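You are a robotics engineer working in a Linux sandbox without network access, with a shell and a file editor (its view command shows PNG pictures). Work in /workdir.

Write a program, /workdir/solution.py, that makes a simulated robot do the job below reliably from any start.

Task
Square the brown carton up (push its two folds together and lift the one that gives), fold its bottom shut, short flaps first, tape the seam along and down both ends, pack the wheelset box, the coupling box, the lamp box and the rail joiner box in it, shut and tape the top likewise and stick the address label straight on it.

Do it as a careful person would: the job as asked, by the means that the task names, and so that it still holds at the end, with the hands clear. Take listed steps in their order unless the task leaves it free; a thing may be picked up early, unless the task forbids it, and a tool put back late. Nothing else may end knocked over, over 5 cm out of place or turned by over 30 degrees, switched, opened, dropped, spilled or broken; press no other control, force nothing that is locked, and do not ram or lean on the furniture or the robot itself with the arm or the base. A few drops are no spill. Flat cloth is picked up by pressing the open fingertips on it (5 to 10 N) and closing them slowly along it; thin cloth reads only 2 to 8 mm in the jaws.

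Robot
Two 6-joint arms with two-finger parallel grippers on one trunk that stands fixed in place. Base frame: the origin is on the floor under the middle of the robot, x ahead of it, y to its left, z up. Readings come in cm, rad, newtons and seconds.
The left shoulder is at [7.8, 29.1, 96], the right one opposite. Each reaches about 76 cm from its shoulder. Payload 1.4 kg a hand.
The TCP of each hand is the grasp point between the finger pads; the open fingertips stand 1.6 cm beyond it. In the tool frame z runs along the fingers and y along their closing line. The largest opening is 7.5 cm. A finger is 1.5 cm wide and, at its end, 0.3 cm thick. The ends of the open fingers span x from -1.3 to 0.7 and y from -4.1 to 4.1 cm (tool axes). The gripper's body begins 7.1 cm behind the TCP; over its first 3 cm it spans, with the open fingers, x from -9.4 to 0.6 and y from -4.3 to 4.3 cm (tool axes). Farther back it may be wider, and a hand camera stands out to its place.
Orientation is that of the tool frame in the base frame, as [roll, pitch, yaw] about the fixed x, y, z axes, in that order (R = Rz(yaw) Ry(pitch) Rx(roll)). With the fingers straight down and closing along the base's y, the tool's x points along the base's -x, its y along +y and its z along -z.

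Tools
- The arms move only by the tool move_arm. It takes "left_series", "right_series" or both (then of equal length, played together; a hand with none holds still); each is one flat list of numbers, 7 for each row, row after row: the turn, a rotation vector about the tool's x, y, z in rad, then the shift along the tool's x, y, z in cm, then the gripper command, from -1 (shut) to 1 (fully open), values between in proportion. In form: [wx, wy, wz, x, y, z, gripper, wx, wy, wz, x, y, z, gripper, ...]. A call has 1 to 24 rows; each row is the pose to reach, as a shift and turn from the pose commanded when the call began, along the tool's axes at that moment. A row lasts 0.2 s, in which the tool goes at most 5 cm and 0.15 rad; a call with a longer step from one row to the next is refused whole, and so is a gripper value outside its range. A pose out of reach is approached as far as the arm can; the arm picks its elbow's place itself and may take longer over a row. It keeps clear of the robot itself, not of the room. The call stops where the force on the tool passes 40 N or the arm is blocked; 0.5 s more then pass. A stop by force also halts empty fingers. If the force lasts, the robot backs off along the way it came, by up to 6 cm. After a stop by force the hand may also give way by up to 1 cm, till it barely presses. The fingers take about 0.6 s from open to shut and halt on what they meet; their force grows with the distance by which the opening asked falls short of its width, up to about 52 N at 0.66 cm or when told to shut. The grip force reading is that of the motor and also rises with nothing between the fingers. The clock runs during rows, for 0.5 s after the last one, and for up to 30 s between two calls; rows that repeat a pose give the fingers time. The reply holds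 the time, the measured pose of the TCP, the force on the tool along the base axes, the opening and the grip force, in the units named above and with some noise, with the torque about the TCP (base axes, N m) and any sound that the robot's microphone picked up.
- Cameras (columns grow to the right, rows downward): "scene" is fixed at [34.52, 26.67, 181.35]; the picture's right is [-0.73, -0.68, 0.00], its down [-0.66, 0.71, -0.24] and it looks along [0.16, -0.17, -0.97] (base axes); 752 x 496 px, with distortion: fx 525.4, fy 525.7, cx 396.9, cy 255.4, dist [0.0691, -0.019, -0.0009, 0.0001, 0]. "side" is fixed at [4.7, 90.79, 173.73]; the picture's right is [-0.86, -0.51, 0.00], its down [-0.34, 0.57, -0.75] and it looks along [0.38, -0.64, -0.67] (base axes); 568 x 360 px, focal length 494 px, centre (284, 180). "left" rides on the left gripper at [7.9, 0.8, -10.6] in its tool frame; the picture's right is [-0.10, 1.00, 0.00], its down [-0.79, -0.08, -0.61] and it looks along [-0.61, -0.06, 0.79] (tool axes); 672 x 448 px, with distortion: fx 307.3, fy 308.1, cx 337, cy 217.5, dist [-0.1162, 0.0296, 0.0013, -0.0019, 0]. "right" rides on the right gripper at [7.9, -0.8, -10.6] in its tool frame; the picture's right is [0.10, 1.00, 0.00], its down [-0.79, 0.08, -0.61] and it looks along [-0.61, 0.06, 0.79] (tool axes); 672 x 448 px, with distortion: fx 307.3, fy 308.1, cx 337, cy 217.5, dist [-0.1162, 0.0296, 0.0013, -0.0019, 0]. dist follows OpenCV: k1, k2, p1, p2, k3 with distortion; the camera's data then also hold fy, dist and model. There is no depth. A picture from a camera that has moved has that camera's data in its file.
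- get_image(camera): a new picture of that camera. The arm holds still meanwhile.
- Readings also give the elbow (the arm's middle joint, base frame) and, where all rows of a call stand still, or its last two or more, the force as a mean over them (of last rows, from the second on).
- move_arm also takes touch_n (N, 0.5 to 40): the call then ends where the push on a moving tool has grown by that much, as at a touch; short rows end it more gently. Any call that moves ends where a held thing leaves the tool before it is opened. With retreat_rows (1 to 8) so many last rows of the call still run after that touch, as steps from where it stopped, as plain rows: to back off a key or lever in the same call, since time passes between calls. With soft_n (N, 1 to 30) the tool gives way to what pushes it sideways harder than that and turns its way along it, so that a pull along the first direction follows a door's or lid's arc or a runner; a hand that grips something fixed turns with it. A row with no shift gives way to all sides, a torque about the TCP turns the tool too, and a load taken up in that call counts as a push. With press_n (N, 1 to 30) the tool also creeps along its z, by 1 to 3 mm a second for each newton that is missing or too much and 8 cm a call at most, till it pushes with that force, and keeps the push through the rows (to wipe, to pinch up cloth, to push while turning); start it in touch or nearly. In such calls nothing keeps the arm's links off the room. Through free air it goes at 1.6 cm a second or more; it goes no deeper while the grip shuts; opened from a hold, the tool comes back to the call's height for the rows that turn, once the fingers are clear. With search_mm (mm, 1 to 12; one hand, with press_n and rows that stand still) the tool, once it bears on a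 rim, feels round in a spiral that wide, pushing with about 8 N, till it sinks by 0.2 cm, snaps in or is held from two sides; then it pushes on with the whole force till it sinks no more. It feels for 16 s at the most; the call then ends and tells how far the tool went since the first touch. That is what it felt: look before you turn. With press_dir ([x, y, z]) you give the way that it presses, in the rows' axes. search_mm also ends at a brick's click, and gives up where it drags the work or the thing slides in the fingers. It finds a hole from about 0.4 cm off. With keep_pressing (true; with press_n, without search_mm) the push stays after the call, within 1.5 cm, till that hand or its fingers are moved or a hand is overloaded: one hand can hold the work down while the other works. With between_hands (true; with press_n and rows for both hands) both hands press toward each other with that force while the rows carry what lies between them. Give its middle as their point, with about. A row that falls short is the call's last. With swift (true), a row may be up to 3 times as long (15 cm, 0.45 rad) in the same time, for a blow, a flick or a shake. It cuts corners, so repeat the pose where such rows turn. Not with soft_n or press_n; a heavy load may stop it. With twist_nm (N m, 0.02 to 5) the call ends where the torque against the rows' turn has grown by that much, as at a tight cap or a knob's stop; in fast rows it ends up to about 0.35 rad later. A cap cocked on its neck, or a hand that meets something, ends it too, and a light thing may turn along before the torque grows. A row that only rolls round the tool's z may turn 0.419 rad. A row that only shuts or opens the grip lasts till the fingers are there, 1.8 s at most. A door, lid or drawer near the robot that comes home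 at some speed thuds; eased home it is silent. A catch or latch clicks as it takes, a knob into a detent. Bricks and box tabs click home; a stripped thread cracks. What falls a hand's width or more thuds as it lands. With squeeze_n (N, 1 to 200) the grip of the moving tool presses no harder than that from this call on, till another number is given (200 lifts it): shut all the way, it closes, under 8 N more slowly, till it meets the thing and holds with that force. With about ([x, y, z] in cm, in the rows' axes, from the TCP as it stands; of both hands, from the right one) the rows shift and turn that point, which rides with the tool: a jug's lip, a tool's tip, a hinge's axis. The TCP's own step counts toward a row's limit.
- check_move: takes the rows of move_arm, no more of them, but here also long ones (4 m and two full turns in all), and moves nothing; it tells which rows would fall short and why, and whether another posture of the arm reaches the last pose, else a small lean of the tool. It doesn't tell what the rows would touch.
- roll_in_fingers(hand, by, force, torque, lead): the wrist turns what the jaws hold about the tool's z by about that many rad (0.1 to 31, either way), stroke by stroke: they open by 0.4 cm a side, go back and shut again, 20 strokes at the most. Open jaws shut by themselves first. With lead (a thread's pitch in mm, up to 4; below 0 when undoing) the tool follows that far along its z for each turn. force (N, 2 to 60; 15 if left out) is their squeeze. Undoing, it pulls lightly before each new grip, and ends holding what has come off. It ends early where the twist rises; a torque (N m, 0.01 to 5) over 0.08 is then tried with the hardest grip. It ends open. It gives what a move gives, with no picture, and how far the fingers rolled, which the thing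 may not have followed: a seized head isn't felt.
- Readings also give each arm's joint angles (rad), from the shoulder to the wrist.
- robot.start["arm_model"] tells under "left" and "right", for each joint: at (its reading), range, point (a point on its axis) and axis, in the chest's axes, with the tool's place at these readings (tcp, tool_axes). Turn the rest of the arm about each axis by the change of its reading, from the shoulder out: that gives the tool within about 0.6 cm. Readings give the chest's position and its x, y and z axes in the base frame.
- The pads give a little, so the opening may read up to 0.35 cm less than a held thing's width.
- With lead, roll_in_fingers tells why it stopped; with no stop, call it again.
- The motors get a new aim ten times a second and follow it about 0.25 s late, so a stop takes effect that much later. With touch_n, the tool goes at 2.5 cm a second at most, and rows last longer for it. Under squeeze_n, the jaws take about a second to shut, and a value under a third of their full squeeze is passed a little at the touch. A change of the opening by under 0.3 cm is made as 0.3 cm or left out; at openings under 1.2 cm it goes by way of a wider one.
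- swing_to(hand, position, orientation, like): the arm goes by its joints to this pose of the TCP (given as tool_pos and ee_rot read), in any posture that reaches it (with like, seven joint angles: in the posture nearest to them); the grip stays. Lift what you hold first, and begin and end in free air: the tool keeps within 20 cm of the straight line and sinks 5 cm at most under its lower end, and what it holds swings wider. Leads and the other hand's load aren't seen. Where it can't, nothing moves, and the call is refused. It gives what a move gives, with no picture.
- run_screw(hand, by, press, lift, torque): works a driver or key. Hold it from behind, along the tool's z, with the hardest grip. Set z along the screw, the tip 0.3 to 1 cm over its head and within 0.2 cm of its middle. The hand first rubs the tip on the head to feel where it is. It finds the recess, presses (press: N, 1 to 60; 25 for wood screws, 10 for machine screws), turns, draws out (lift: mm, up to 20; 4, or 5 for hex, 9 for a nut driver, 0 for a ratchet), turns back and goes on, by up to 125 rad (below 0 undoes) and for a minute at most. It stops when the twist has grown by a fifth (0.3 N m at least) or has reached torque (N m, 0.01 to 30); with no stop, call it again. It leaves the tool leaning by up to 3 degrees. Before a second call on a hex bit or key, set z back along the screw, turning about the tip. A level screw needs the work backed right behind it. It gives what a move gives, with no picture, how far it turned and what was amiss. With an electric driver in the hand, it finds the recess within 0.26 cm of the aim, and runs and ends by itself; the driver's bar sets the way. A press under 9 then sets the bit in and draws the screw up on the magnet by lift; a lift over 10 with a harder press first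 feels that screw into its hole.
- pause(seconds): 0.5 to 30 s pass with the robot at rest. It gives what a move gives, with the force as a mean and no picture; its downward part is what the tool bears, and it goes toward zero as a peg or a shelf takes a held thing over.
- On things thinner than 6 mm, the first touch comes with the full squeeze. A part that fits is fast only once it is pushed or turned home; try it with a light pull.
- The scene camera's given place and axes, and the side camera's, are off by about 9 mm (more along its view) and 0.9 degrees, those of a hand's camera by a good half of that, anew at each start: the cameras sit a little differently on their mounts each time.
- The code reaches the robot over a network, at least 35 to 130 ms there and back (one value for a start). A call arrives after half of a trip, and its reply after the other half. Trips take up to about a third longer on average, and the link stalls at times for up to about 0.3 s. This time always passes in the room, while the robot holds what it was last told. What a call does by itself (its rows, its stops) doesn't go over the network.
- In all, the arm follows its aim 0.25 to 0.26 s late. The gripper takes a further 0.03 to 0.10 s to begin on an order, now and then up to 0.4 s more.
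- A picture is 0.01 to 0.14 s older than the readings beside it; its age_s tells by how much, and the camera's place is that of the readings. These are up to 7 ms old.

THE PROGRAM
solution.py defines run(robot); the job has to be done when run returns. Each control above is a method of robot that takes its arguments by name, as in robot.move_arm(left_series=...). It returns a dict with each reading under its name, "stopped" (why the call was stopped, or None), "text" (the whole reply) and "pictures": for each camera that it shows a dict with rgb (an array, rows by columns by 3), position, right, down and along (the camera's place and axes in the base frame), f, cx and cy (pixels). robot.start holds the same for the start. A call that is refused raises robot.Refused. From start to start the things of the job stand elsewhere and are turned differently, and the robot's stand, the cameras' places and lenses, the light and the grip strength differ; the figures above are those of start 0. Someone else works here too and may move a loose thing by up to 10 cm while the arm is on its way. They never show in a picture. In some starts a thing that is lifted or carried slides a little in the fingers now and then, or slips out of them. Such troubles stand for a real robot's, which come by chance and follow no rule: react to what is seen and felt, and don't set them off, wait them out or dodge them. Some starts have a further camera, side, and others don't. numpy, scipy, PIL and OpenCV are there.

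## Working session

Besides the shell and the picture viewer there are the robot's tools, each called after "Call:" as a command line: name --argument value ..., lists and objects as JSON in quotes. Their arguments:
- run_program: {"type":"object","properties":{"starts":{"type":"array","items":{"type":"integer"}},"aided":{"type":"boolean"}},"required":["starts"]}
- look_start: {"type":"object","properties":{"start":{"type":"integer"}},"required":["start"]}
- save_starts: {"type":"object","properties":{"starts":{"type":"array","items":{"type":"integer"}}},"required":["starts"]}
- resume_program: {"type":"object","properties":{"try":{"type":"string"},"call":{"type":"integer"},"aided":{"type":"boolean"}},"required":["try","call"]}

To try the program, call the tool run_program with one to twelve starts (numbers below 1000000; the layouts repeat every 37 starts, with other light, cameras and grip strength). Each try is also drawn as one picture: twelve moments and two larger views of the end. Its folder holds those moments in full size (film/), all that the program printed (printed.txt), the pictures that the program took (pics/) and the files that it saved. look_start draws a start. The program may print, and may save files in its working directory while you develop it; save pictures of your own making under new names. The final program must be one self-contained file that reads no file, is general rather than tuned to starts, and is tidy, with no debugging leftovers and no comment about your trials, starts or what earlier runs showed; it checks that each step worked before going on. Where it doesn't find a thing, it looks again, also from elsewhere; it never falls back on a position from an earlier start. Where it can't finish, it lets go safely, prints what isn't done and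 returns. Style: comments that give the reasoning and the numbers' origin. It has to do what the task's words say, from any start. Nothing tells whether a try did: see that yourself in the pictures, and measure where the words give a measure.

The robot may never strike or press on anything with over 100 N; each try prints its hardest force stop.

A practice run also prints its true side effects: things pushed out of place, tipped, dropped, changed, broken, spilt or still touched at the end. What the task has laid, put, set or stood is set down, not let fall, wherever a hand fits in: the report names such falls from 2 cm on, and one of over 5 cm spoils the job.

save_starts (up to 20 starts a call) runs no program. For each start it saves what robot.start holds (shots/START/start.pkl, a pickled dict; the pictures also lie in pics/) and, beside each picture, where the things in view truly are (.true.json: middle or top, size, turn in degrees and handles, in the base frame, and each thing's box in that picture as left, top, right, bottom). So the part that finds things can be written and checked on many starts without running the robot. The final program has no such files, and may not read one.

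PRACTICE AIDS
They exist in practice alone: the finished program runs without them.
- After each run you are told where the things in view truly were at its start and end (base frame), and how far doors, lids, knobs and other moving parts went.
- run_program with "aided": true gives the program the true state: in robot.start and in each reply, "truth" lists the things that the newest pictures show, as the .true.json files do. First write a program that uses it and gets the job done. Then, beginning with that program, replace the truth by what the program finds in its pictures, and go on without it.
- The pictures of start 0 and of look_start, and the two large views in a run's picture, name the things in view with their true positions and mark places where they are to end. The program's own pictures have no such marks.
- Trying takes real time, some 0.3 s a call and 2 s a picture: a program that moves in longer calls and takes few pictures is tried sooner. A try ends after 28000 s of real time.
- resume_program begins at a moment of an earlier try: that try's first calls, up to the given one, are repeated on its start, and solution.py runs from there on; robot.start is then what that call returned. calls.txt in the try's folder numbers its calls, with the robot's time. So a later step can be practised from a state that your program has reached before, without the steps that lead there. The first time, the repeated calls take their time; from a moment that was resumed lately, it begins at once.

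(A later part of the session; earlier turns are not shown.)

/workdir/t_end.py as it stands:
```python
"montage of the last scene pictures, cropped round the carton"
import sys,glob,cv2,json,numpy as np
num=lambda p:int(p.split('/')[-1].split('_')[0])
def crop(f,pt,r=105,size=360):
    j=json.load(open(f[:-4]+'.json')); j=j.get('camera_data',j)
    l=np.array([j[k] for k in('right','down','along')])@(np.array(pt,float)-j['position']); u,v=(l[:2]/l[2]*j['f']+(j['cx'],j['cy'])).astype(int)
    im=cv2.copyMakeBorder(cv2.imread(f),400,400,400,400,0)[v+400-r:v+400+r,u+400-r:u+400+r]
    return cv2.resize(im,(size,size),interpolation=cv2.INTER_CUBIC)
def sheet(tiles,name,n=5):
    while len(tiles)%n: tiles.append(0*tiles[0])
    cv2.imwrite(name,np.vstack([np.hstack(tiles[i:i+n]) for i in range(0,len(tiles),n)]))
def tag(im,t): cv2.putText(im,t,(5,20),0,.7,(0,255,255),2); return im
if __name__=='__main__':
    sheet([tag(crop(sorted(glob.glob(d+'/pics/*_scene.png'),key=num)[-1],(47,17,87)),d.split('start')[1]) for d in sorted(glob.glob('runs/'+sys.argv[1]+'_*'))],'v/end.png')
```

Call:
run_program --starts '[1036,1039,1043,1046,1050,1053,1056,1060,1063,1066,1069,1072]'

```text
start 1036: the program ran to its end; ended at 1472 s after 686 calls; force stops 0; side effects: none; picture: runs/112_start1036/film.png
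truly, at the start (base frame, cm): wheelset box middle [51.1, -7.7, 83.1], turned -2.0 degrees; brown carton inside top [44.7, 25.9, 87.6], turned -67.0 degrees; coupling box middle [50.7, -17.1, 82.6], turned 0.0 degrees; lamp box middle [61.4, -8.1, 82.8], turned -4.0 degrees; rail joiner box middle [60.8, -17.4, 82.7], turned -4.0 degrees; address label middle [73.0, -13.2, 88.9], turned -92.0 degrees; brown carton front bottom flap middle [40.8, 24.2, 80.2], turned to 0.0 degrees (shut 90.0, open 0.0); brown carton left bottom flap middle [39.8, 27.3, 80.8], turned to 0.0 degrees (shut 90.0, open 0.0); brown carton back bottom flap middle [46.5, 10.9, 81.1], turned to 0.0 degrees (shut 90.0, open 0.0); spares board middle [62.0, -12.9, 80.7], turned -92.0 degrees; brown carton right bottom flap middle [48.2, 8.1, 80.4], turned to -0.0 degrees (shut 90.0, open 0.0); brown carton left wall middle [47.0, 30.5, 80.8], turned to 2.0 degrees (shut 90.0, open 0.0); brown carton back wall middle [54.1, 14.2, 81.1], turned to 178.0 degrees (shut 90.0, open 0.0); brown carton right wall middle [55.4, 11.2, 80.4], turned to 2.0 degrees (shut 90.0, open 0.0); brown carton left top flap middle [54.3, 33.6, 80.8], turned to 0.0 degrees (shut 90.0, open 0.0); brown carton front top flap middle [55.9, 30.8, 80.2], turned to 0.0 degrees (shut 90.0, open 0.0)
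truly, at the end (base frame, cm): brown carton middle [55.2, 11.3, 84.7], turned -111.0 degrees; wheelset box middle [53.1, 16.9, 82.4], turned 68.0 degrees; brown carton inside top [48.3, 14.0, 80.8], turned -111.0 degrees; coupling box middle [49.6, 8.4, 81.9], turned -111.0 degrees; lamp box middle [48.2, 19.3, 82.1], turned 68.0 degrees; rail joiner box middle [44.6, 10.2, 82.0], turned -111.0 degrees; address label middle [45.8, 15.1, 89.5], turned -22.0 degrees; red tape gun middle [56.1, 48.6, 82.9], turned 0.0 degrees; brown carton left wall middle [52.2, 23.9, 84.7], turned to 89.8 degrees (shut 90.0, open 0.0); brown carton left top flap middle [50.8, 20.5, 88.9], turned to 89.9 degrees (shut 90.0, open 0.0); brown carton back wall middle [41.4, 16.7, 84.7], turned to 90.2 degrees (shut 90.0, open 0.0); brown carton back top flap middle [44.8, 15.3, 89.3], turned to 90.2 degrees (shut 90.0, open 0.0)
truly, parts that move: brown carton front bottom flap turns from 90 (shut) to 0 (open) degrees: 0 at the start, -0.7 to 90.3 on the way, 90 at the end; brown carton left bottom flap turns from 90 (shut) to 0 (open) degrees: 0 at the start, -0.4 to 136.9 on the way, 89.7 at the end; brown carton back bottom flap turns from 90 (shut) to 0 (open) degrees: 0 at the start, 0 to 90.3 on the way, 90 at the end; brown carton right bottom flap turns from 90 (shut) to 0 (open) degrees: -0 at the start, -0.5 to 135.8 on the way, 89.7 at the end; brown carton left wall turns from 90 (shut) to 0 (open) degrees: 2 at the start, 2 to 135 on the way, 89.8 at the end; brown carton back wall turns from 90 (shut) to 0 (open) degrees: 178 at the start, 45 to 178 on the way, 90.2 at the end; brown carton right wall turns from 90 (shut) to 0 (open) degrees: 2 at the start, 2 to 135 on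 the way, 89.8 at the end; brown carton left top flap turns from 90 (shut) to 0 (open) degrees: 0 at the start, 0 to 129.8 on the way, 89.9 at the end
Once more, since the right hand can't reach [52. 10. 89.].
Once more, since the right hand can't reach [53.  9. 88.].
The carton is packed, taped and labelled.

start 1039: the program ran to its end; ended at 1731 s after 790 calls; force stops 0; side effects: none; picture: runs/112_start1039/film.png
truly, at the start (base frame, cm): wheelset box middle [70.1, -20.5, 83.1], turned 165.0 degrees; brown carton inside top [41.0, 32.2, 87.6], turned -79.0 degrees; coupling box middle [72.7, -11.5, 82.6], turned 167.0 degrees; lamp box middle [60.2, -17.8, 82.8], turned 163.0 degrees; rail joiner box middle [62.9, -8.8, 82.7], turned 163.0 degrees; address label middle [50.1, -10.1, 88.9], turned 75.0 degrees; label feeder middle [47.6, -9.4, 85.1], turned 75.0 degrees; brown carton back bottom flap middle [39.6, 17.1, 81.1], turned to 0.0 degrees (shut 90.0, open 0.0); brown carton front bottom flap middle [36.8, 31.3, 80.2], turned to 0.0 degrees (shut 90.0, open 0.0); brown carton left bottom flap middle [36.5, 34.6, 80.8], turned to 0.0 degrees (shut 90.0, open 0.0); brown carton right bottom flap middle [40.6, 14.0, 80.4], turned to -0.0 degrees (shut 90.0, open 0.0); brown carton back wall middle [47.7, 18.7, 81.1], turned to 178.0 degrees (shut 90.0, open 0.0); spares board middle [60.8, -13.0, 80.7], turned 75.0 degrees; brown carton left wall middle [44.2, 36.2, 80.8], turned to 2.0 degrees (shut 90.0, open 0.0); brown carton right wall middle [48.3, 15.5, 80.4], turned to 2.0 degrees (shut 90.0, open 0.0); brown carton back top flap middle [55.8, 20.4, 81.1], turned to 0.0 degrees (shut 90.0, open 0.0)
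truly, at the end (base frame, cm): brown carton middle [53.5, 25.5, 84.7], turned -86.0 degrees; wheelset box middle [49.1, 29.3, 82.7], turned 96.0 degrees; brown carton inside top [46.1, 24.9, 80.8], turned -86.0 degrees; coupling box middle [50.2, 20.1, 81.9], turned -89.0 degrees; lamp box middle [44.0, 29.0, 82.1], turned -85.0 degrees; rail joiner box middle [44.9, 19.4, 82.0], turned -84.0 degrees; address label middle [43.8, 25.0, 89.5], turned 4.0 degrees; brown carton left wall middle [45.3, 35.5, 84.7], turned to 89.6 degrees (shut 90.0, open 0.0); brown carton left top flap middle [45.6, 31.8, 88.9], turned to 89.8 degrees (shut 90.0, open 0.0); red tape gun middle [52.4, 53.7, 82.9], turned -1.0 degrees; brown carton back top flap middle [42.4, 24.6, 89.3], turned to 90.2 degrees (shut 90.0, open 0.0); brown carton left bottom flap middle [45.6, 31.8, 80.5], turned to 89.7 degrees (shut 90.0, open 0.0); brown carton back wall middle [38.7, 24.3, 84.7], turned to 90.4 degrees (shut 90.0, open 0.0); brown carton front top flap middle [49.8, 25.2, 89.3], turned to 90.1 degrees (shut 90.0, open 0.0); brown carton back bottom flap middle [42.4, 24.6, 80.2], turned to 90.0 degrees (shut 90.0, open 0.0); brown carton front bottom flap middle [49.8, 25.2, 80.2], turned to 90.0 degrees (shut 90.0, open 0.0)
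truly, parts that move: brown carton back bottom flap turns from 90 (shut) to 0 (open) degrees: 0 at the start, 0 to 90.3 on the way, 90 at the end; brown carton front bottom flap turns from 90 (shut) to 0 (open) degrees: 0 at the start, -0.8 to 90.3 on the way, 90 at the end; brown carton left bottom flap turns from 90 (shut) to 0 (open) degrees: 0 at the start, -1.3 to 136.4 on the way, 89.7 at the end; brown carton right bottom flap turns from 90 (shut) to 0 (open) degrees: -0 at the start, -0.7 to 136.2 on the way, 89.7 at the end; brown carton back wall turns from 90 (shut) to 0 (open) degrees: 178 at the start, 45 to 178 on the way, 90.4 at the end; brown carton left wall turns from 90 (shut) to 0 (open) degrees: 2 at the start, 2 to 135 on the way, 89.6 at the end; brown carton right wall turns from 90 (shut) to 0 (open) degrees: 2 at the start, 2 to 135 on the way, 89.6 at the end; brown carton back top flap turns from 90 (shut) to 0 (open) degrees: 0 at the start, -0.9 to 90.3 on the way, 90.2 at the end
Once more, since there is no way for the right hand to [ 73. -18.  88.].
The carton is packed, taped and labelled.

start 1043: the program ran to its end; ended at 1286 s after 609 calls; force stops 0; side effects: none; picture: runs/112_start1043/film.png
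truly, at the start (base frame, cm): wheelset box middle [51.7, -17.9, 83.1], turned 0.0 degrees; brown carton inside top [48.6, 21.8, 87.6], turned -105.0 degrees; coupling box middle [51.6, -27.3, 82.6], turned 2.0 degrees; lamp box middle [62.0, -17.9, 82.8], turned -2.0 degrees; rail joiner box middle [61.7, -27.3, 82.7], turned -2.0 degrees; address label middle [73.7, -22.6, 88.9], turned -90.0 degrees; brown carton back bottom flap middle [40.7, 9.0, 81.1], turned to 0.0 degrees (shut 90.0, open 0.0); brown carton right bottom flap middle [40.2, 5.7, 80.4], turned to -0.0 degrees (shut 90.0, open 0.0); brown carton front bottom flap middle [44.5, 22.9, 80.2], turned to 0.0 degrees (shut 90.0, open 0.0); brown carton back wall middle [48.7, 6.8, 81.1], turned to 178.0 degrees (shut 90.0, open 0.0); brown carton right wall middle [47.8, 3.6, 80.4], turned to 2.0 degrees (shut 90.0, open 0.0); brown carton left bottom flap middle [45.7, 26.0, 80.8], turned to 0.0 degrees (shut 90.0, open 0.0); brown carton left wall middle [53.3, 23.9, 80.8], turned to 2.0 degrees (shut 90.0, open 0.0); brown carton back top flap middle [56.6, 4.7, 81.1], turned to 0.0 degrees (shut 90.0, open 0.0); brown carton right top flap middle [55.4, 1.6, 80.4], turned to -0.0 degrees (shut 90.0, open 0.0); brown carton front top flap middle [60.4, 18.6, 80.2], turned to 0.0 degrees (shut 90.0, open 0.0)
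truly, at the end (base frame, cm): brown carton middle [55.2, 11.6, 84.7], turned -113.0 degrees; wheelset box middle [53.3, 17.0, 82.4], turned 68.0 degrees; brown carton inside top [48.4, 14.4, 80.8], turned -113.0 degrees; coupling box middle [49.6, 8.5, 81.9], turned 69.0 degrees; lamp box middle [48.3, 19.3, 82.1], turned 66.0 degrees; rail joiner box middle [44.5, 10.3, 82.0], turned 67.0 degrees; address label middle [45.9, 15.4, 89.5], turned -23.0 degrees; red tape gun middle [55.7, 42.1, 82.9], turned -3.0 degrees; brown carton left wall middle [52.5, 24.3, 84.7], turned to 89.9 degrees (shut 90.0, open 0.0); ballast bowl middle [3.0, 82.0, 83.4], turned -90.0 degrees; brown carton left top flap middle [51.0, 20.9, 88.9], turned to 89.8 degrees (shut 90.0, open 0.0); brown carton back wall middle [41.5, 17.3, 84.7], turned to 90.1 degrees (shut 90.0, open 0.0); brown carton back top flap middle [44.9, 15.9, 89.3], turned to 90.2 degrees (shut 90.0, open 0.0)
truly, parts that move: brown carton back bottom flap turns from 90 (shut) to 0 (open) degrees: 0 at the start, -0.5 to 90.3 on the way, 90 at the end; brown carton right bottom flap turns from 90 (shut) to 0 (open) degrees: -0 at the start, -0.5 to 135.4 on the way, 89.7 at the end; brown carton front bottom flap turns from 90 (shut) to 0 (open) degrees: 0 at the start, -0.1 to 90.3 on the way, 90 at the end; brown carton back wall turns from 90 (shut) to 0 (open) degrees: 178 at the start, 45 to 178 on the way, 90.1 at the end; brown carton right wall turns from 90 (shut) to 0 (open) degrees: 2 at the start, 2 to 135 on the way, 89.9 at the end; brown carton left bottom flap turns from 90 (shut) to 0 (open) degrees: 0 at the start, -0.7 to 136.7 on the way, 89.7 at the end; brown carton left wall turns from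 90 (shut) to 0 (open) degrees: 2 at the start, 2 to 135 on the way, 89.9 at the end; brown carton back top flap turns from 90 (shut) to 0 (open) degrees: 0 at the start, 0 to 90.3 on the way, 90.2 at the end
The carton is packed, taped and labelled.

start 1046: the program ran to its end; ended at 1346 s after 628 calls; force stops 0; side effects: none; picture: runs/112_start1046/film.png
truly, at the start (base frame, cm): wheelset box middle [52.4, -7.5, 83.1], turned -1.0 degrees; brown carton inside top [44.4, 25.9, 87.6], turned -92.0 degrees; coupling box middle [52.2, -16.9, 82.6], turned 1.0 degrees; lamp box middle [62.7, -7.6, 82.8], turned -3.0 degrees; rail joiner box middle [62.3, -17.0, 82.7], turned -3.0 degrees; address label middle [74.4, -12.6, 88.9], turned -91.0 degrees; brown carton front bottom flap middle [40.1, 26.0, 80.2], turned to 0.0 degrees (shut 90.0, open 0.0); brown carton left bottom flap middle [40.6, 29.2, 80.8], turned to 0.0 degrees (shut 90.0, open 0.0); brown carton back bottom flap middle [39.6, 11.5, 81.1], turned to 0.0 degrees (shut 90.0, open 0.0); brown carton left wall middle [48.5, 29.0, 80.8], turned to 2.0 degrees (shut 90.0, open 0.0); brown carton back wall middle [47.9, 11.2, 81.1], turned to 178.0 degrees (shut 90.0, open 0.0); spares board middle [63.4, -12.5, 80.7], turned -91.0 degrees; brown carton right wall middle [47.8, 8.0, 80.4], turned to 2.0 degrees (shut 90.0, open 0.0); brown carton left top flap middle [56.3, 28.7, 80.8], turned to 0.0 degrees (shut 90.0, open 0.0); brown carton front top flap middle [56.6, 25.4, 80.2], turned to 0.0 degrees (shut 90.0, open 0.0); brown carton back top flap middle [56.1, 11.0, 81.1], turned to 0.0 degrees (shut 90.0, open 0.0)
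truly, at the end (base frame, cm): brown carton middle [55.6, 11.5, 84.7], turned -111.0 degrees; wheelset box middle [53.7, 17.3, 82.4], turned 72.0 degrees; brown carton inside top [48.7, 14.2, 80.8], turned -111.0 degrees; coupling box middle [50.6, 9.0, 81.9], turned -110.0 degrees; lamp box middle [48.4, 19.0, 82.1], turned 69.0 degrees; rail joiner box middle [45.3, 10.6, 82.0], turned -110.0 degrees; address label middle [46.2, 15.2, 89.5], turned -20.0 degrees; red tape gun middle [57.7, 51.2, 82.9], turned -7.0 degrees; brown carton left wall middle [52.5, 24.1, 84.7], turned to 89.9 degrees (shut 90.0, open 0.0); brown carton left top flap middle [51.2, 20.7, 88.9], turned to 89.8 degrees (shut 90.0, open 0.0); brown carton back wall middle [41.7, 16.8, 84.7], turned to 90.1 degrees (shut 90.0, open 0.0); brown carton back top flap middle [45.2, 15.5, 89.3], turned to 90.2 degrees (shut 90.0, open 0.0)
truly, parts that move: brown carton front bottom flap turns from 90 (shut) to 0 (open) degrees: 0 at the start, -2.1 to 90.3 on the way, 90 at the end; brown carton left bottom flap turns from 90 (shut) to 0 (open) degrees: 0 at the start, -0.1 to 136.2 on the way, 89.7 at the end; brown carton back bottom flap turns from 90 (shut) to 0 (open) degrees: 0 at the start, -0.4 to 90.3 on the way, 90 at the end; brown carton left wall turns from 90 (shut) to 0 (open) degrees: 2 at the start, 2 to 135 on the way, 89.9 at the end; brown carton back wall turns from 90 (shut) to 0 (open) degrees: 178 at the start, 45 to 178 on the way, 90.1 at the end; brown carton right wall turns from 90 (shut) to 0 (open) degrees: 2 at the start, 2 to 135 on the way, 89.9 at the end; brown carton left top flap turns from 90 (shut) to 0 (open) degrees: 0 at the start, 0 to 129.8 on the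 way, 89.8 at the end; brown carton front top flap turns from 90 (shut) to 0 (open) degrees: 0 at the start, 0 to 90.3 on the way, 90.2 at the end
The carton is packed, taped and labelled.

start 1050: the program ran to its end; ended at 1387 s after 645 calls; force stops 1, the hardest at 40 N; side effects: none; picture: runs/112_start1050/film.png
truly, at the start (base frame, cm): brown carton middle [46.6, 24.4, 80.2], turned -83.0 degrees; wheelset box middle [46.5, -7.6, 83.1], turned 1.0 degrees; brown carton inside top [42.6, 24.0, 87.6], turned -83.0 degrees; coupling box middle [46.6, -17.0, 82.6], turned 3.0 degrees; lamp box middle [56.8, -7.5, 82.8], turned -1.0 degrees; rail joiner box middle [56.7, -16.9, 82.7], turned -1.0 degrees; address label middle [68.6, -12.2, 88.9], turned -89.0 degrees; brown carton front bottom flap middle [38.4, 23.5, 80.2], turned to 0.0 degrees (shut 90.0, open 0.0); spares board middle [57.6, -12.3, 80.7], turned -89.0 degrees; brown carton left bottom flap middle [38.4, 26.8, 80.8], turned to 0.0 degrees (shut 90.0, open 0.0); brown carton back bottom flap middle [40.0, 9.1, 81.1], turned to 0.0 degrees (shut 90.0, open 0.0); brown carton right bottom flap middle [40.8, 5.9, 80.4], turned to -0.0 degrees (shut 90.0, open 0.0); brown carton left wall middle [46.2, 27.7, 80.8], turned to 2.0 degrees (shut 90.0, open 0.0); brown carton back wall middle [48.2, 10.0, 81.1], turned to 178.0 degrees (shut 90.0, open 0.0); brown carton right wall middle [48.6, 6.8, 80.4], turned to 2.0 degrees (shut 90.0, open 0.0); brown carton left top flap middle [54.0, 28.5, 80.8], turned to 0.0 degrees (shut 90.0, open 0.0)
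truly, at the end (base frame, cm): brown carton middle [53.7, 11.1, 84.7], turned -113.0 degrees; wheelset box middle [51.6, 16.9, 82.4], turned 68.0 degrees; brown carton inside top [46.8, 14.0, 80.8], turned -113.0 degrees; coupling box middle [48.1, 8.3, 81.9], turned 67.0 degrees; lamp box middle [46.4, 19.1, 82.1], turned 67.0 degrees; rail joiner box middle [42.5, 9.5, 82.0], turned -112.0 degrees; address label middle [44.5, 15.1, 89.5], turned -24.0 degrees; red tape gun middle [52.1, 49.0, 82.9], turned -5.0 degrees; brown carton left wall middle [51.0, 23.8, 84.7], turned to 89.8 degrees (shut 90.0, open 0.0); brown carton left top flap middle [49.5, 20.4, 88.9], turned to 89.8 degrees (shut 90.0, open 0.0); brown carton back wall middle [40.0, 16.9, 84.7], turned to 90.2 degrees (shut 90.0, open 0.0); brown carton back top flap middle [43.4, 15.4, 89.3], turned to 90.1 degrees (shut 90.0, open 0.0)
truly, parts that move: brown carton front bottom flap turns from 90 (shut) to 0 (open) degrees: 0 at the start, -0.2 to 90.3 on the way, 90 at the end; brown carton left bottom flap turns from 90 (shut) to 0 (open) degrees: 0 at the start, -0.7 to 136.4 on the way, 89.7 at the end; brown carton back bottom flap turns from 90 (shut) to 0 (open) degrees: 0 at the start, -0.5 to 90.3 on the way, 90 at the end; brown carton right bottom flap turns from 90 (shut) to 0 (open) degrees: -0 at the start, -0.5 to 136 on the way, 89.7 at the end; brown carton left wall turns from 90 (shut) to 0 (open) degrees: 2 at the start, 2 to 135 on the way, 89.8 at the end; brown carton back wall turns from 90 (shut) to 0 (open) degrees: 178 at the start, 45 to 178 on the way, 90.2 at the end; brown carton right wall turns from 90 (shut) to 0 (open) degrees: 2 at the start, 2 to 135 on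 the way, 89.8 at the end; brown carton left top flap turns from 90 (shut) to 0 (open) degrees: 0 at the start, 0 to 129.8 on the way, 89.8 at the end
Once more, since a move was stopped: stopped in row 6 (left hand): the force on the tool passed i.
The carton is packed, taped and labelled.

start 1053: the program ran to its end; ended at 1296 s after 611 calls; force stops 0; side effects: none; picture: runs/112_start1053/film.png
truly, at the start (base frame, cm): wheelset box middle [45.0, -12.7, 83.1], turned 0.0 degrees; brown carton inside top [43.1, 18.1, 87.6], turned -78.0 degrees; coupling box middle [44.9, -22.1, 82.6], turned 2.0 degrees; lamp box middle [55.3, -12.7, 82.8], turned -2.0 degrees; rail joiner box middle [55.0, -22.1, 82.7], turned -2.0 degrees; address label middle [67.0, -17.5, 88.9], turned -90.0 degrees; spares board middle [56.0, -17.5, 80.7], turned -90.0 degrees; brown carton left bottom flap middle [38.6, 20.5, 80.8], turned to 0.0 degrees (shut 90.0, open 0.0); brown carton front bottom flap middle [38.9, 17.2, 80.2], turned to 0.0 degrees (shut 90.0, open 0.0); brown carton back bottom flap middle [41.9, 3.0, 81.1], turned to 0.0 degrees (shut 90.0, open 0.0); brown carton left wall middle [46.3, 22.1, 80.8], turned to 2.0 degrees (shut 90.0, open 0.0); brown carton right bottom flap middle [43.0, -0.1, 80.4], turned to -0.0 degrees (shut 90.0, open 0.0); brown carton back wall middle [50.0, 4.7, 81.1], turned to 178.0 degrees (shut 90.0, open 0.0); label feeder middle [69.6, -17.5, 85.1], turned -90.0 degrees; brown carton right wall middle [50.7, 1.5, 80.4], turned to 2.0 degrees (shut 90.0, open 0.0); brown carton left top flap middle [54.0, 23.7, 80.8], turned to 0.0 degrees (shut 90.0, open 0.0)
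truly, at the end (base frame, cm): brown carton middle [53.7, 11.3, 84.7], turned -112.0 degrees; wheelset box middle [51.7, 16.8, 82.4], turned 68.0 degrees; brown carton inside top [46.8, 14.1, 80.8], turned -112.0 degrees; lamp box middle [46.5, 18.8, 82.1], turned 68.0 degrees; address label middle [44.3, 14.9, 89.5], turned -22.0 degrees; red tape gun middle [50.3, 40.8, 82.9], turned -7.0 degrees; brown carton left wall middle [50.8, 24.0, 84.7], turned to 89.8 degrees (shut 90.0, open 0.0); brown carton left top flap middle [49.4, 20.6, 88.9], turned to 90.0 degrees (shut 90.0, open 0.0); brown carton back wall middle [39.9, 16.8, 84.7], turned to 90.2 degrees (shut 90.0, open 0.0); brown carton back top flap middle [43.3, 15.5, 89.3], turned to 90.3 degrees (shut 90.0, open 0.0); brown carton left bottom flap middle [49.4, 20.6, 80.5], turned to 89.7 degrees (shut 90.0, open 0.0)
truly, parts that move: brown carton left bottom flap turns from 90 (shut) to 0 (open) degrees: 0 at the start, -0.2 to 136.5 on the way, 89.7 at the end; brown carton front bottom flap turns from 90 (shut) to 0 (open) degrees: 0 at the start, -0.5 to 90.3 on the way, 90 at the end; brown carton back bottom flap turns from 90 (shut) to 0 (open) degrees: 0 at the start, -0.3 to 90.3 on the way, 90 at the end; brown carton left wall turns from 90 (shut) to 0 (open) degrees: 2 at the start, 2 to 135 on the way, 89.8 at the end; brown carton right bottom flap turns from 90 (shut) to 0 (open) degrees: -0 at the start, -1.4 to 135 on the way, 89.7 at the end; brown carton back wall turns from 90 (shut) to 0 (open) degrees: 178 at the start, 45 to 178 on the way, 90.2 at the end; brown carton right wall turns from 90 (shut) to 0 (open) degrees: 2 at the start, 2 to 90.3 on the way, 89.8 at the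 end; brown carton left top flap turns from 90 (shut) to 0 (open) degrees: 0 at the start, -0.3 to 129.9 on the way, 90 at the end
The carton is packed, taped and labelled.

start 1056: the program ran to its end; ended at 1392 s after 646 calls; force stops 0; side effects: none; picture: runs/112_start1056/film.png
truly, at the start (base frame, cm): brown carton middle [45.2, 13.0, 80.2], turned -92.0 degrees; wheelset box middle [46.0, -22.9, 83.1], turned -3.0 degrees; brown carton inside top [41.2, 13.1, 87.6], turned -92.0 degrees; coupling box middle [45.4, -32.3, 82.6], turned -1.0 degrees; lamp box middle [56.3, -23.4, 82.8], turned -5.0 degrees; rail joiner box middle [55.5, -32.8, 82.7], turned -5.0 degrees; address label middle [67.7, -28.8, 88.9], turned -93.0 degrees; brown carton left bottom flap middle [37.4, 16.5, 80.8], turned to 0.0 degrees (shut 90.0, open 0.0); brown carton right bottom flap middle [36.7, -4.5, 80.4], turned to -0.0 degrees (shut 90.0, open 0.0); brown carton front bottom flap middle [36.9, 13.3, 80.2], turned to 0.0 degrees (shut 90.0, open 0.0); brown carton left wall middle [45.3, 16.2, 80.8], turned to 2.0 degrees (shut 90.0, open 0.0); brown carton back bottom flap middle [36.4, -1.2, 81.1], turned to 0.0 degrees (shut 90.0, open 0.0); brown carton right wall middle [44.5, -4.8, 80.4], turned to 2.0 degrees (shut 90.0, open 0.0); red tape gun middle [51.1, 36.2, 82.9], turned 4.0 degrees; brown carton back wall middle [44.6, -1.5, 81.1], turned to 178.0 degrees (shut 90.0, open 0.0); spares board middle [56.7, -28.3, 80.7], turned -93.0 degrees
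truly, at the end (base frame, cm): brown carton middle [52.5, 11.2, 84.7], turned -112.0 degrees; wheelset box middle [50.5, 16.9, 82.4], turned 69.0 degrees; brown carton inside top [45.6, 14.0, 80.8], turned -112.0 degrees; coupling box middle [46.6, 7.7, 81.9], turned 71.0 degrees; lamp box middle [45.5, 19.0, 82.1], turned 69.0 degrees; rail joiner box middle [42.0, 10.1, 82.0], turned -111.0 degrees; address label middle [43.3, 14.8, 89.5], turned -23.0 degrees; red tape gun middle [50.9, 36.6, 82.9], turned 5.0 degrees; brown carton left wall middle [49.6, 23.9, 84.7], turned to 89.8 degrees (shut 90.0, open 0.0); brown carton left top flap middle [48.2, 20.4, 88.9], turned to 89.9 degrees (shut 90.0, open 0.0); ballast bowl middle [-2.0, 77.0, 83.4], turned -90.0 degrees; brown carton back wall middle [38.7, 16.7, 84.7], turned to 90.2 degrees (shut 90.0, open 0.0); brown carton back top flap middle [42.1, 15.4, 89.3], turned to 90.2 degrees (shut 90.0, open 0.0); spares board middle [56.7, -28.3, 80.7], turned -93.0 degrees; brown carton left bottom flap middle [48.2, 20.4, 80.5], turned to 89.7 degrees (shut 90.0, open 0.0)
truly, parts that move: brown carton left bottom flap turns from 90 (shut) to 0 (open) degrees: 0 at the start, -1 to 135.6 on the way, 89.7 at the end; brown carton right bottom flap turns from 90 (shut) to 0 (open) degrees: -0 at the start, -2 to 135.6 on the way, 89.7 at the end; brown carton front bottom flap turns from 90 (shut) to 0 (open) degrees: 0 at the start, -0.2 to 90.3 on the way, 90 at the end; brown carton left wall turns from 90 (shut) to 0 (open) degrees: 2 at the start, 2 to 135 on the way, 89.8 at the end; brown carton back bottom flap turns from 90 (shut) to 0 (open) degrees: 0 at the start, -0.1 to 90.3 on the way, 90 at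 the end; brown carton right wall turns from 90 (shut) to 0 (open) degrees: 2 at the start, 2 to 92 on the way, 89.8 at the end; brown carton back wall turns from 90 (shut) to 0 (open) degrees: 178 at the start, 45 to 178 on the way, 90.2 at the end; brown carton right top flap turns from 90 (shut) to 0 (open) degrees: -0 at the start, -0.4 to 135.9 on the way, 89.9 at the end
Once more, since a move was stopped: stopped in row 8 (left hand): the held thing left the tool; .
The carton is packed, taped and labelled.

start 1060: the program ran to its end; ended at 1282 s after 608 calls; force stops 0; side effects: none; picture: runs/112_start1060/film.png
truly, at the start (base frame, cm): brown carton middle [43.0, 10.5, 80.2], turned -90.0 degrees; wheelset box middle [40.0, -22.7, 83.1], turned 0.0 degrees; brown carton inside top [39.0, 10.5, 87.6], turned -90.0 degrees; coupling box middle [39.9, -32.1, 82.6], turned 2.0 degrees; lamp box middle [50.3, -22.7, 82.8], turned -2.0 degrees; rail joiner box middle [50.0, -32.1, 82.7], turned -2.0 degrees; address label middle [62.0, -27.5, 88.9], turned -90.0 degrees; red tape gun middle [46.0, 32.5, 82.9], turned 0.0 degrees; brown carton right bottom flap middle [35.1, -7.3, 80.4], turned to -0.0 degrees (shut 90.0, open 0.0); brown carton left bottom flap middle [35.1, 13.8, 80.8], turned to 0.0 degrees (shut 90.0, open 0.0); brown carton back bottom flap middle [34.7, -4.0, 81.1], turned to 0.0 degrees (shut 90.0, open 0.0); brown carton right wall middle [43.0, -7.3, 80.4], turned to 2.0 degrees (shut 90.0, open 0.0); spares board middle [51.0, -27.5, 80.7], turned -90.0 degrees; brown carton left wall middle [43.0, 13.8, 80.8], turned to 2.0 degrees (shut 90.0, open 0.0); brown carton front bottom flap middle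 [34.7, 10.5, 80.2], turned to 0.0 degrees (shut 90.0, open 0.0); brown carton back wall middle [43.0, -4.0, 81.1], turned to 178.0 degrees (shut 90.0, open 0.0)
truly, at the end (base frame, cm): brown carton middle [52.3, 11.0, 84.7], turned -112.0 degrees; wheelset box middle [50.1, 16.6, 82.4], turned 69.0 degrees; brown carton inside top [45.4, 13.7, 80.8], turned -112.0 degrees; coupling box middle [46.3, 7.5, 81.9], turned 68.0 degrees; lamp box middle [45.1, 18.8, 82.1], turned 69.0 degrees; rail joiner box middle [41.5, 9.4, 82.0], turned 69.0 degrees; address label middle [43.0, 14.8, 89.5], turned -22.0 degrees; red tape gun middle [45.7, 32.9, 82.9], turned 2.0 degrees; brown carton left wall middle [49.3, 23.6, 84.7], turned to 89.9 degrees (shut 90.0, open 0.0); spares board middle [51.0, -27.5, 80.7], turned -90.0 degrees; brown carton left top flap middle [48.0, 20.2, 88.9], turned to 89.9 degrees (shut 90.0, open 0.0); brown carton back wall middle [38.5, 16.5, 84.7], turned to 90.1 degrees (shut 90.0, open 0.0); brown carton back top flap middle [41.9, 15.1, 89.3], turned to 90.2 degrees (shut 90.0, open 0.0); brown carton left bottom flap middle [48.0, 20.2, 80.5], turned to 89.7 degrees (shut 90.0, open 0.0)
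truly, parts that move: brown carton right bottom flap turns from 90 (shut) to 0 (open) degrees: -0 at the start, -0.4 to 136.4 on the way, 89.7 at the end; brown carton left bottom flap turns from 90 (shut) to 0 (open) degrees: 0 at the start, 0 to 135.7 on the way, 89.7 at the end; brown carton back bottom flap turns from 90 (shut) to 0 (open) degrees: 0 at the start, -0.2 to 90.3 on the way, 90 at the end; brown carton right wall turns from 90 (shut) to 0 (open) degrees: 2 at the start, 2 to 135 on the way, 89.9 at the end; brown carton left wall turns from 90 (shut) to 0 (open) degrees: 2 at the start, 2 to 135 on the way, 89.9 at the end; brown carton front bottom flap turns from 90 (shut) to 0 (open) degrees: 0 at the start, -0.8 to 90.3 on the way, 90 at the end; brown carton back wall turns from 90 (shut) to 0 (open) degrees: 178 at the start, 45 to 178 on the way, 90.1 at the end; brown carton right top flap turns from 90 (shut) to 0 (open) degrees: -0 at the start, -0.4 to 136.3 on the way, 89.9 at the end
The carton is packed, taped and labelled.

start 1063: the program ran to its end; ended at 1330 s after 612 calls; force stops 0; side effects: none; picture: runs/112_start1063/film.png
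truly, at the start (base frame, cm): wheelset box middle [45.0, -12.7, 83.1], turned 0.0 degrees; brown carton inside top [46.0, 22.9, 87.6], turned -95.0 degrees; coupling box middle [44.9, -22.1, 82.6], turned 2.0 degrees; lamp box middle [55.3, -12.7, 82.8], turned -2.0 degrees; rail joiner box middle [55.0, -22.1, 82.7], turned -2.0 degrees; address label middle [67.0, -17.5, 88.9], turned -90.0 degrees; spares board middle [56.0, -17.5, 80.7], turned -90.0 degrees; brown carton back bottom flap middle [40.5, 8.8, 81.1], turned to 0.0 degrees (shut 90.0, open 0.0); brown carton right bottom flap middle [40.6, 5.5, 80.4], turned to -0.0 degrees (shut 90.0, open 0.0); brown carton front bottom flap middle [41.7, 23.2, 80.2], turned to 0.0 degrees (shut 90.0, open 0.0); brown carton left bottom flap middle [42.4, 26.4, 80.8], turned to 0.0 degrees (shut 90.0, open 0.0); brown carton back wall middle [48.7, 8.1, 81.1], turned to 178.0 degrees (shut 90.0, open 0.0); label feeder middle [69.6, -17.5, 85.1], turned -90.0 degrees; brown carton right wall middle [48.4, 4.8, 80.4], turned to 2.0 degrees (shut 90.0, open 0.0); brown carton left wall middle [50.2, 25.8, 80.8], turned to 2.0 degrees (shut 90.0, open 0.0); brown carton back top flap middle [56.9, 7.4, 81.1], turned to 0.0 degrees (shut 90.0, open 0.0)
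truly, at the end (base frame, cm): brown carton middle [53.6, 11.5, 84.7], turned -111.0 degrees; wheelset box middle [51.5, 17.5, 82.4], turned 70.0 degrees; brown carton inside top [46.7, 14.2, 80.8], turned -111.0 degrees; coupling box middle [47.7, 8.3, 81.9], turned 69.0 degrees; lamp box middle [46.5, 19.7, 82.1], turned 69.0 degrees; rail joiner box middle [42.9, 10.4, 82.0], turned 69.0 degrees; address label middle [44.0, 15.5, 89.5], turned -21.0 degrees; red tape gun middle [52.0, 47.8, 82.9], turned 0.0 degrees; brown carton left wall middle [50.5, 24.2, 84.7], turned to 89.8 degrees (shut 90.0, open 0.0); brown carton left top flap middle [49.2, 20.7, 88.9], turned to 89.9 degrees (shut 90.0, open 0.0); brown carton back wall middle [39.7, 16.8, 84.7], turned to 90.2 degrees (shut 90.0, open 0.0); brown carton back top flap middle [43.2, 15.5, 89.3], turned to 90.2 degrees (shut 90.0, open 0.0)
truly, parts that move: brown carton back bottom flap turns from 90 (shut) to 0 (open) degrees: 0 at the start, -1.1 to 90.3 on the way, 90 at the end; brown carton right bottom flap turns from 90 (shut) to 0 (open) degrees: -0 at the start, -0.9 to 135.6 on the way, 89.7 at the end; brown carton front bottom flap turns from 90 (shut) to 0 (open) degrees: 0 at the start, -0.7 to 90.3 on the way, 90 at the end; brown carton left bottom flap turns from 90 (shut) to 0 (open) degrees: 0 at the start, -0.1 to 136.8 on the way, 89.7 at the end; brown carton back wall turns from 90 (shut) to 0 (open) degrees: 178 at the start, 45 to 178 on the way, 90.2 at the end; brown carton right wall turns from 90 (shut) to 0 (open) degrees: 2 at the start, 2 to 135 on the way, 89.8 at the end; brown carton left wall turns from 90 (shut) to 0 (open) degrees: 2 at the start, 2 to 135 on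 the way, 89.8 at the end; brown carton back top flap turns from 90 (shut) to 0 (open) degrees: 0 at the start, -0.8 to 90.3 on the way, 90.2 at the end
The carton is packed, taped and labelled.

start 1066: the program ran to its end; ended at 1401 s after 636 calls; force stops 0; side effects: none; picture: runs/112_start1066/film.png
truly, at the start (base frame, cm): wheelset box middle [40.0, -12.7, 83.1], turned 0.0 degrees; brown carton inside top [41.6, 17.2, 87.6], turned -86.0 degrees; coupling box middle [39.9, -22.1, 82.6], turned 2.0 degrees; lamp box middle [50.3, -12.7, 82.8], turned -2.0 degrees; rail joiner box middle [50.0, -22.1, 82.7], turned -2.0 degrees; address label middle [62.0, -17.5, 88.9], turned -90.0 degrees; brown carton left bottom flap middle [37.5, 20.2, 80.8], turned to 0.0 degrees (shut 90.0, open 0.0); brown carton front bottom flap middle [37.3, 16.9, 80.2], turned to 0.0 degrees (shut 90.0, open 0.0); brown carton back bottom flap middle [38.3, 2.5, 81.1], turned to 0.0 degrees (shut 90.0, open 0.0); brown carton left wall middle [45.3, 20.8, 80.8], turned to 2.0 degrees (shut 90.0, open 0.0); brown carton back wall middle [46.6, 3.1, 81.1], turned to 178.0 degrees (shut 90.0, open 0.0); brown carton left top flap middle [53.1, 21.4, 80.8], turned to 0.0 degrees (shut 90.0, open 0.0); brown carton front top flap middle [53.8, 18.1, 80.2], turned to 0.0 degrees (shut 90.0, open 0.0); brown carton back top flap middle [54.8, 3.7, 81.1], turned to 0.0 degrees (shut 90.0, open 0.0); brown carton right top flap middle [54.7, 0.4, 80.4], turned to -0.0 degrees (shut 90.0, open 0.0); red tape gun middle [47.2, 46.0, 82.9], turned -8.0 degrees
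truly, at the end (base frame, cm): brown carton middle [55.7, 13.6, 84.7], turned -110.0 degrees; wheelset box middle [53.6, 19.4, 82.4], turned 70.0 degrees; brown carton inside top [48.7, 16.1, 80.8], turned -110.0 degrees; coupling box middle [49.9, 10.4, 81.9], turned 70.0 degrees; rail joiner box middle [45.1, 12.2, 82.0], turned 70.0 degrees; address label middle [46.2, 16.9, 89.5], turned -21.0 degrees; red tape gun middle [47.1, 46.4, 82.9], turned -7.0 degrees; brown carton left wall middle [52.4, 26.2, 84.7], turned to 89.9 degrees (shut 90.0, open 0.0); brown carton left top flap middle [51.1, 22.7, 88.9], turned to 89.8 degrees (shut 90.0, open 0.0); brown carton back wall middle [41.7, 18.7, 84.7], turned to 90.1 degrees (shut 90.0, open 0.0); brown carton back top flap middle [45.2, 17.5, 89.3], turned to 90.2 degrees (shut 90.0, open 0.0); brown carton left bottom flap middle [51.1, 22.7, 80.5], turned to 89.7 degrees (shut 90.0, open 0.0)
truly, parts that move: brown carton left bottom flap turns from 90 (shut) to 0 (open) degrees: 0 at the start, -0.5 to 136.9 on the way, 89.7 at the end; brown carton front bottom flap turns from 90 (shut) to 0 (open) degrees: 0 at the start, -2.8 to 90.3 on the way, 90 at the end; brown carton back bottom flap turns from 90 (shut) to 0 (open) degrees: 0 at the start, -0.4 to 90.3 on the way, 90 at the end; brown carton left wall turns from 90 (shut) to 0 (open) degrees: 2 at the start, 2 to 135 on the way, 89.9 at the end; brown carton back wall turns from 90 (shut) to 0 (open) degrees: 178 at the start, 45 to 178 on the way, 90.1 at the end; brown carton left top flap turns from 90 (shut) to 0 (open) degrees: 0 at the start, 0 to 129.8 on the way, 89.8 at the end; brown carton front top flap turns from 90 (shut) to 0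 (open) degrees: 0 at the start, 0 to 90.3 on the way, 90.2 at the end; brown carton back top flap turns from 90 (shut) to 0 (open) degrees: 0 at the start, -3 to 90.3 on the way, 90.2 at the end
The carton is packed, taped and labelled.

start 1069: the program ran to its end; ended at 1354 s after 651 calls; force stops 0; side effects: none; picture: runs/112_start1069/film.png
truly, at the start (base frame, cm): brown carton middle [48.0, 25.5, 80.2], turned -90.0 degrees; wheelset box middle [45.0, -7.7, 83.1], turned 0.0 degrees; brown carton inside top [44.0, 25.5, 87.6], turned -90.0 degrees; coupling box middle [44.9, -17.1, 82.6], turned 2.0 degrees; lamp box middle [55.3, -7.7, 82.8], turned -2.0 degrees; rail joiner box middle [55.0, -17.1, 82.7], turned -2.0 degrees; address label middle [67.0, -12.5, 88.9], turned -90.0 degrees; spares board middle [56.0, -12.5, 80.7], turned -90.0 degrees; brown carton back bottom flap middle [39.7, 11.0, 81.1], turned to 0.0 degrees (shut 90.0, open 0.0); brown carton front bottom flap middle [39.7, 25.5, 80.2], turned to 0.0 degrees (shut 90.0, open 0.0); brown carton left bottom flap middle [40.1, 28.8, 80.8], turned to 0.0 degrees (shut 90.0, open 0.0); brown carton back wall middle [48.0, 11.0, 81.1], turned to 178.0 degrees (shut 90.0, open 0.0); brown carton left wall middle [48.0, 28.8, 80.8], turned to 2.0 degrees (shut 90.0, open 0.0); label feeder middle [69.6, -12.5, 85.1], turned -90.0 degrees; brown carton back top flap middle [56.3, 11.0, 81.1], turned to 0.0 degrees (shut 90.0, open 0.0); brown carton front top flap middle [56.3, 25.5, 80.2], turned to 0.0 degrees (shut 90.0, open 0.0)
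truly, at the end (base frame, cm): brown carton middle [54.0, 11.5, 84.7], turned -112.0 degrees; wheelset box middle [52.2, 17.5, 82.4], turned 68.0 degrees; brown carton inside top [47.1, 14.2, 80.8], turned -112.0 degrees; coupling box middle [48.1, 8.2, 81.9], turned 70.0 degrees; lamp box middle [46.8, 19.4, 82.1], turned 69.0 degrees; rail joiner box middle [43.2, 9.9, 82.0], turned 70.0 degrees; address label middle [44.9, 15.4, 89.5], turned -22.0 degrees; red tape gun middle [51.4, 47.8, 82.9], turned 1.0 degrees; brown carton left wall middle [51.0, 24.2, 84.7], turned to 89.8 degrees (shut 90.0, open 0.0); brown carton left top flap middle [49.6, 20.7, 88.9], turned to 89.9 degrees (shut 90.0, open 0.0); brown carton back wall middle [40.1, 17.0, 84.7], turned to 90.2 degrees (shut 90.0, open 0.0); brown carton back top flap middle [43.6, 15.6, 89.3], turned to 90.2 degrees (shut 90.0, open 0.0)
truly, parts that move: brown carton back bottom flap turns from 90 (shut) to 0 (open) degrees: 0 at the start, -0.9 to 90.3 on the way, 90 at the end; brown carton front bottom flap turns from 90 (shut) to 0 (open) degrees: 0 at the start, -1.8 to 90.3 on the way, 90 at the end; brown carton left bottom flap turns from 90 (shut) to 0 (open) degrees: 0 at the start, -0.8 to 137.4 on the way, 89.7 at the end; brown carton back wall turns from 90 (shut) to 0 (open) degrees: 178 at the start, 45 to 178 on the way, 90.2 at the end; brown carton left wall turns from 90 (shut) to 0 (open) degrees: 2 at the start, 2 to 135 on the way, 89.8 at the end; brown carton back top flap turns from 90 (shut) to 0 (open) degrees: 0 at the start, 0 to 90.3 on the way, 90.2 at the end; brown carton front top flap turns from 90 (shut) to 0 (open) degrees: 0 at the start, 0 to 90.3 on the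 way, 90.2 at the end; brown carton left top flap turns from 90 (shut) to 0 (open) degrees: 0 at the start, 0 to 129.8 on the way, 89.9 at the end
Once more, since the fingers missed the rail joiner box.
The carton is packed, taped and labelled.

start 1072: the program ran to its end; ended at 1461 s after 679 calls; force stops 0; side effects: none; picture: runs/112_start1072/film.png
truly, at the start (base frame, cm): brown carton middle [48.0, 25.5, 80.2], turned -90.0 degrees; wheelset box middle [45.0, -7.7, 83.1], turned 0.0 degrees; brown carton inside top [44.0, 25.5, 87.6], turned -90.0 degrees; coupling box middle [44.9, -17.1, 82.6], turned 2.0 degrees; lamp box middle [55.3, -7.7, 82.8], turned -2.0 degrees; rail joiner box middle [55.0, -17.1, 82.7], turned -2.0 degrees; address label middle [67.0, -12.5, 88.9], turned -90.0 degrees; spares board middle [56.0, -12.5, 80.7], turned -90.0 degrees; brown carton back bottom flap middle [39.7, 11.0, 81.1], turned to 0.0 degrees (shut 90.0, open 0.0); brown carton front bottom flap middle [39.7, 25.5, 80.2], turned to 0.0 degrees (shut 90.0, open 0.0); brown carton left bottom flap middle [40.1, 28.8, 80.8], turned to 0.0 degrees (shut 90.0, open 0.0); brown carton back wall middle [48.0, 11.0, 81.1], turned to 178.0 degrees (shut 90.0, open 0.0); brown carton left wall middle [48.0, 28.8, 80.8], turned to 2.0 degrees (shut 90.0, open 0.0); label feeder middle [69.6, -12.5, 85.1], turned -90.0 degrees; brown carton back top flap middle [56.3, 11.0, 81.1], turned to 0.0 degrees (shut 90.0, open 0.0); brown carton front top flap middle [56.3, 25.5, 80.2], turned to 0.0 degrees (shut 90.0, open 0.0)
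truly, at the end (base frame, cm): brown carton middle [54.7, 15.4, 84.7], turned -110.0 degrees; wheelset box middle [52.5, 21.1, 82.4], turned 71.0 degrees; brown carton inside top [47.7, 17.9, 80.8], turned -110.0 degrees; coupling box middle [49.1, 11.9, 81.9], turned 71.0 degrees; lamp box middle [47.3, 23.0, 82.1], turned 71.0 degrees; rail joiner box middle [44.0, 13.1, 82.0], turned 71.0 degrees; address label middle [44.9, 18.9, 89.5], turned -20.0 degrees; red tape gun middle [50.5, 47.8, 82.9], turned 1.0 degrees; brown carton left wall middle [51.3, 27.9, 84.7], turned to 89.8 degrees (shut 90.0, open 0.0); brown carton left top flap middle [50.1, 24.5, 88.9], turned to 89.9 degrees (shut 90.0, open 0.0); brown carton back wall middle [40.7, 20.4, 84.7], turned to 90.2 degrees (shut 90.0, open 0.0); brown carton back top flap middle [44.2, 19.1, 89.3], turned to 90.2 degrees (shut 90.0, open 0.0); brown carton left bottom flap middle [50.1, 24.5, 80.5], turned to 89.7 degrees (shut 90.0, open 0.0); brown carton back bottom flap middle [44.2, 19.1, 80.2], turned to 90.0 degrees (shut 90.0, open 0.0)
truly, parts that move: brown carton back bottom flap turns from 90 (shut) to 0 (open) degrees: 0 at the start, -0.5 to 90.3 on the way, 90 at the end; brown carton front bottom flap turns from 90 (shut) to 0 (open) degrees: 0 at the start, -0.3 to 90.3 on the way, 90 at the end; brown carton left bottom flap turns from 90 (shut) to 0 (open) degrees: 0 at the start, -0.3 to 136.4 on the way, 89.7 at the end; brown carton back wall turns from 90 (shut) to 0 (open) degrees: 178 at the start, 45 to 178 on the way, 90.2 at the end; brown carton left wall turns from 90 (shut) to 0 (open) degrees: 2 at the start, 2 to 135 on the way, 89.8 at the end; brown carton back top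 flap turns from 90 (shut) to 0 (open) degrees: 0 at the start, 0 to 90.3 on the way, 90.2 at the end; brown carton front top flap turns from 90 (shut) to 0 (open) degrees: 0 at the start, -0.2 to 90.3 on the way, 90.2 at the end; brown carton right top flap turns from 90 (shut) to 0 (open) degrees: -0 at the start, -0.9 to 137 on the way, 89.9 at the end
Once more, since a move was stopped: stopped in row 9 (left hand): the held thing left the tool; .
The carton is packed, taped and labelled.
```

```bash
cd /workdir; cat t_end2.py; cat t_mid.py; python3 t_end2.py 112; python3 t_mid.py 112; ls runs/112_start1050; cat runs/112_start1050/printed.txt; grep -n -i "stopp\|force" runs/112_start1050/calls.txt | head
```

```text
from t_end import *
ds=sorted(glob.glob('runs/'+sys.argv[1]+'_*'))
sheet([tag(crop(sorted(glob.glob(d+'/pics/*_scene.png'),key=num)[-1],(47,16,87),95,380),d.split('start')[1]) for d in ds],'v/end.png',4)
"bottom seam and contents of each try of a run"
from t_end import *
A,B=[],[]
for d in sorted(glob.glob('runs/'+sys.argv[1]+'_*')):
    pics=[f for f in sorted(glob.glob(d+'/pics/*.png'),key=num) if num(f)>0]; k=0; ev=[]
    for l in open(d+'/calls.txt'):
        w=l.split()
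        if w[3]=='get_image': ev.append((float(w[1]),pics[k])); k+=1
        elif w[3]=='pause': ev.append((float(w[1]),None))
    P=[t for t,f in ev if f is None]; gaps=[i for i in range(1,len(P)) if P[i]-P[i-1]>150]
    before=lambda t,n:[f for u,f in ev if f and u<t and 'scene' in f][-n]
    last_left=lambda t:[u for u,f in ev if f and u<t and 'left' in f][-1]
    after=lambda t:[f for u,f in ev if f and u>t and 'scene' in f][0]
    A.append(tag(crop(before(P[gaps[0]],2),(47,16,92),90,300),d.split('start')[1]))
    B.append(tag(crop(after(last_left(P[gaps[-1]])),(47,26,84),90,300),d.split('start')[1]))
sheet(A+B,'v/mid.png',6)
calls.txt
film
film.png
pics
printed.txt
solution.py
Once more, since a move was stopped: stopped in row 6 (left hand): the force on the tool passed i.
The carton is packed, taped and labelled.
```

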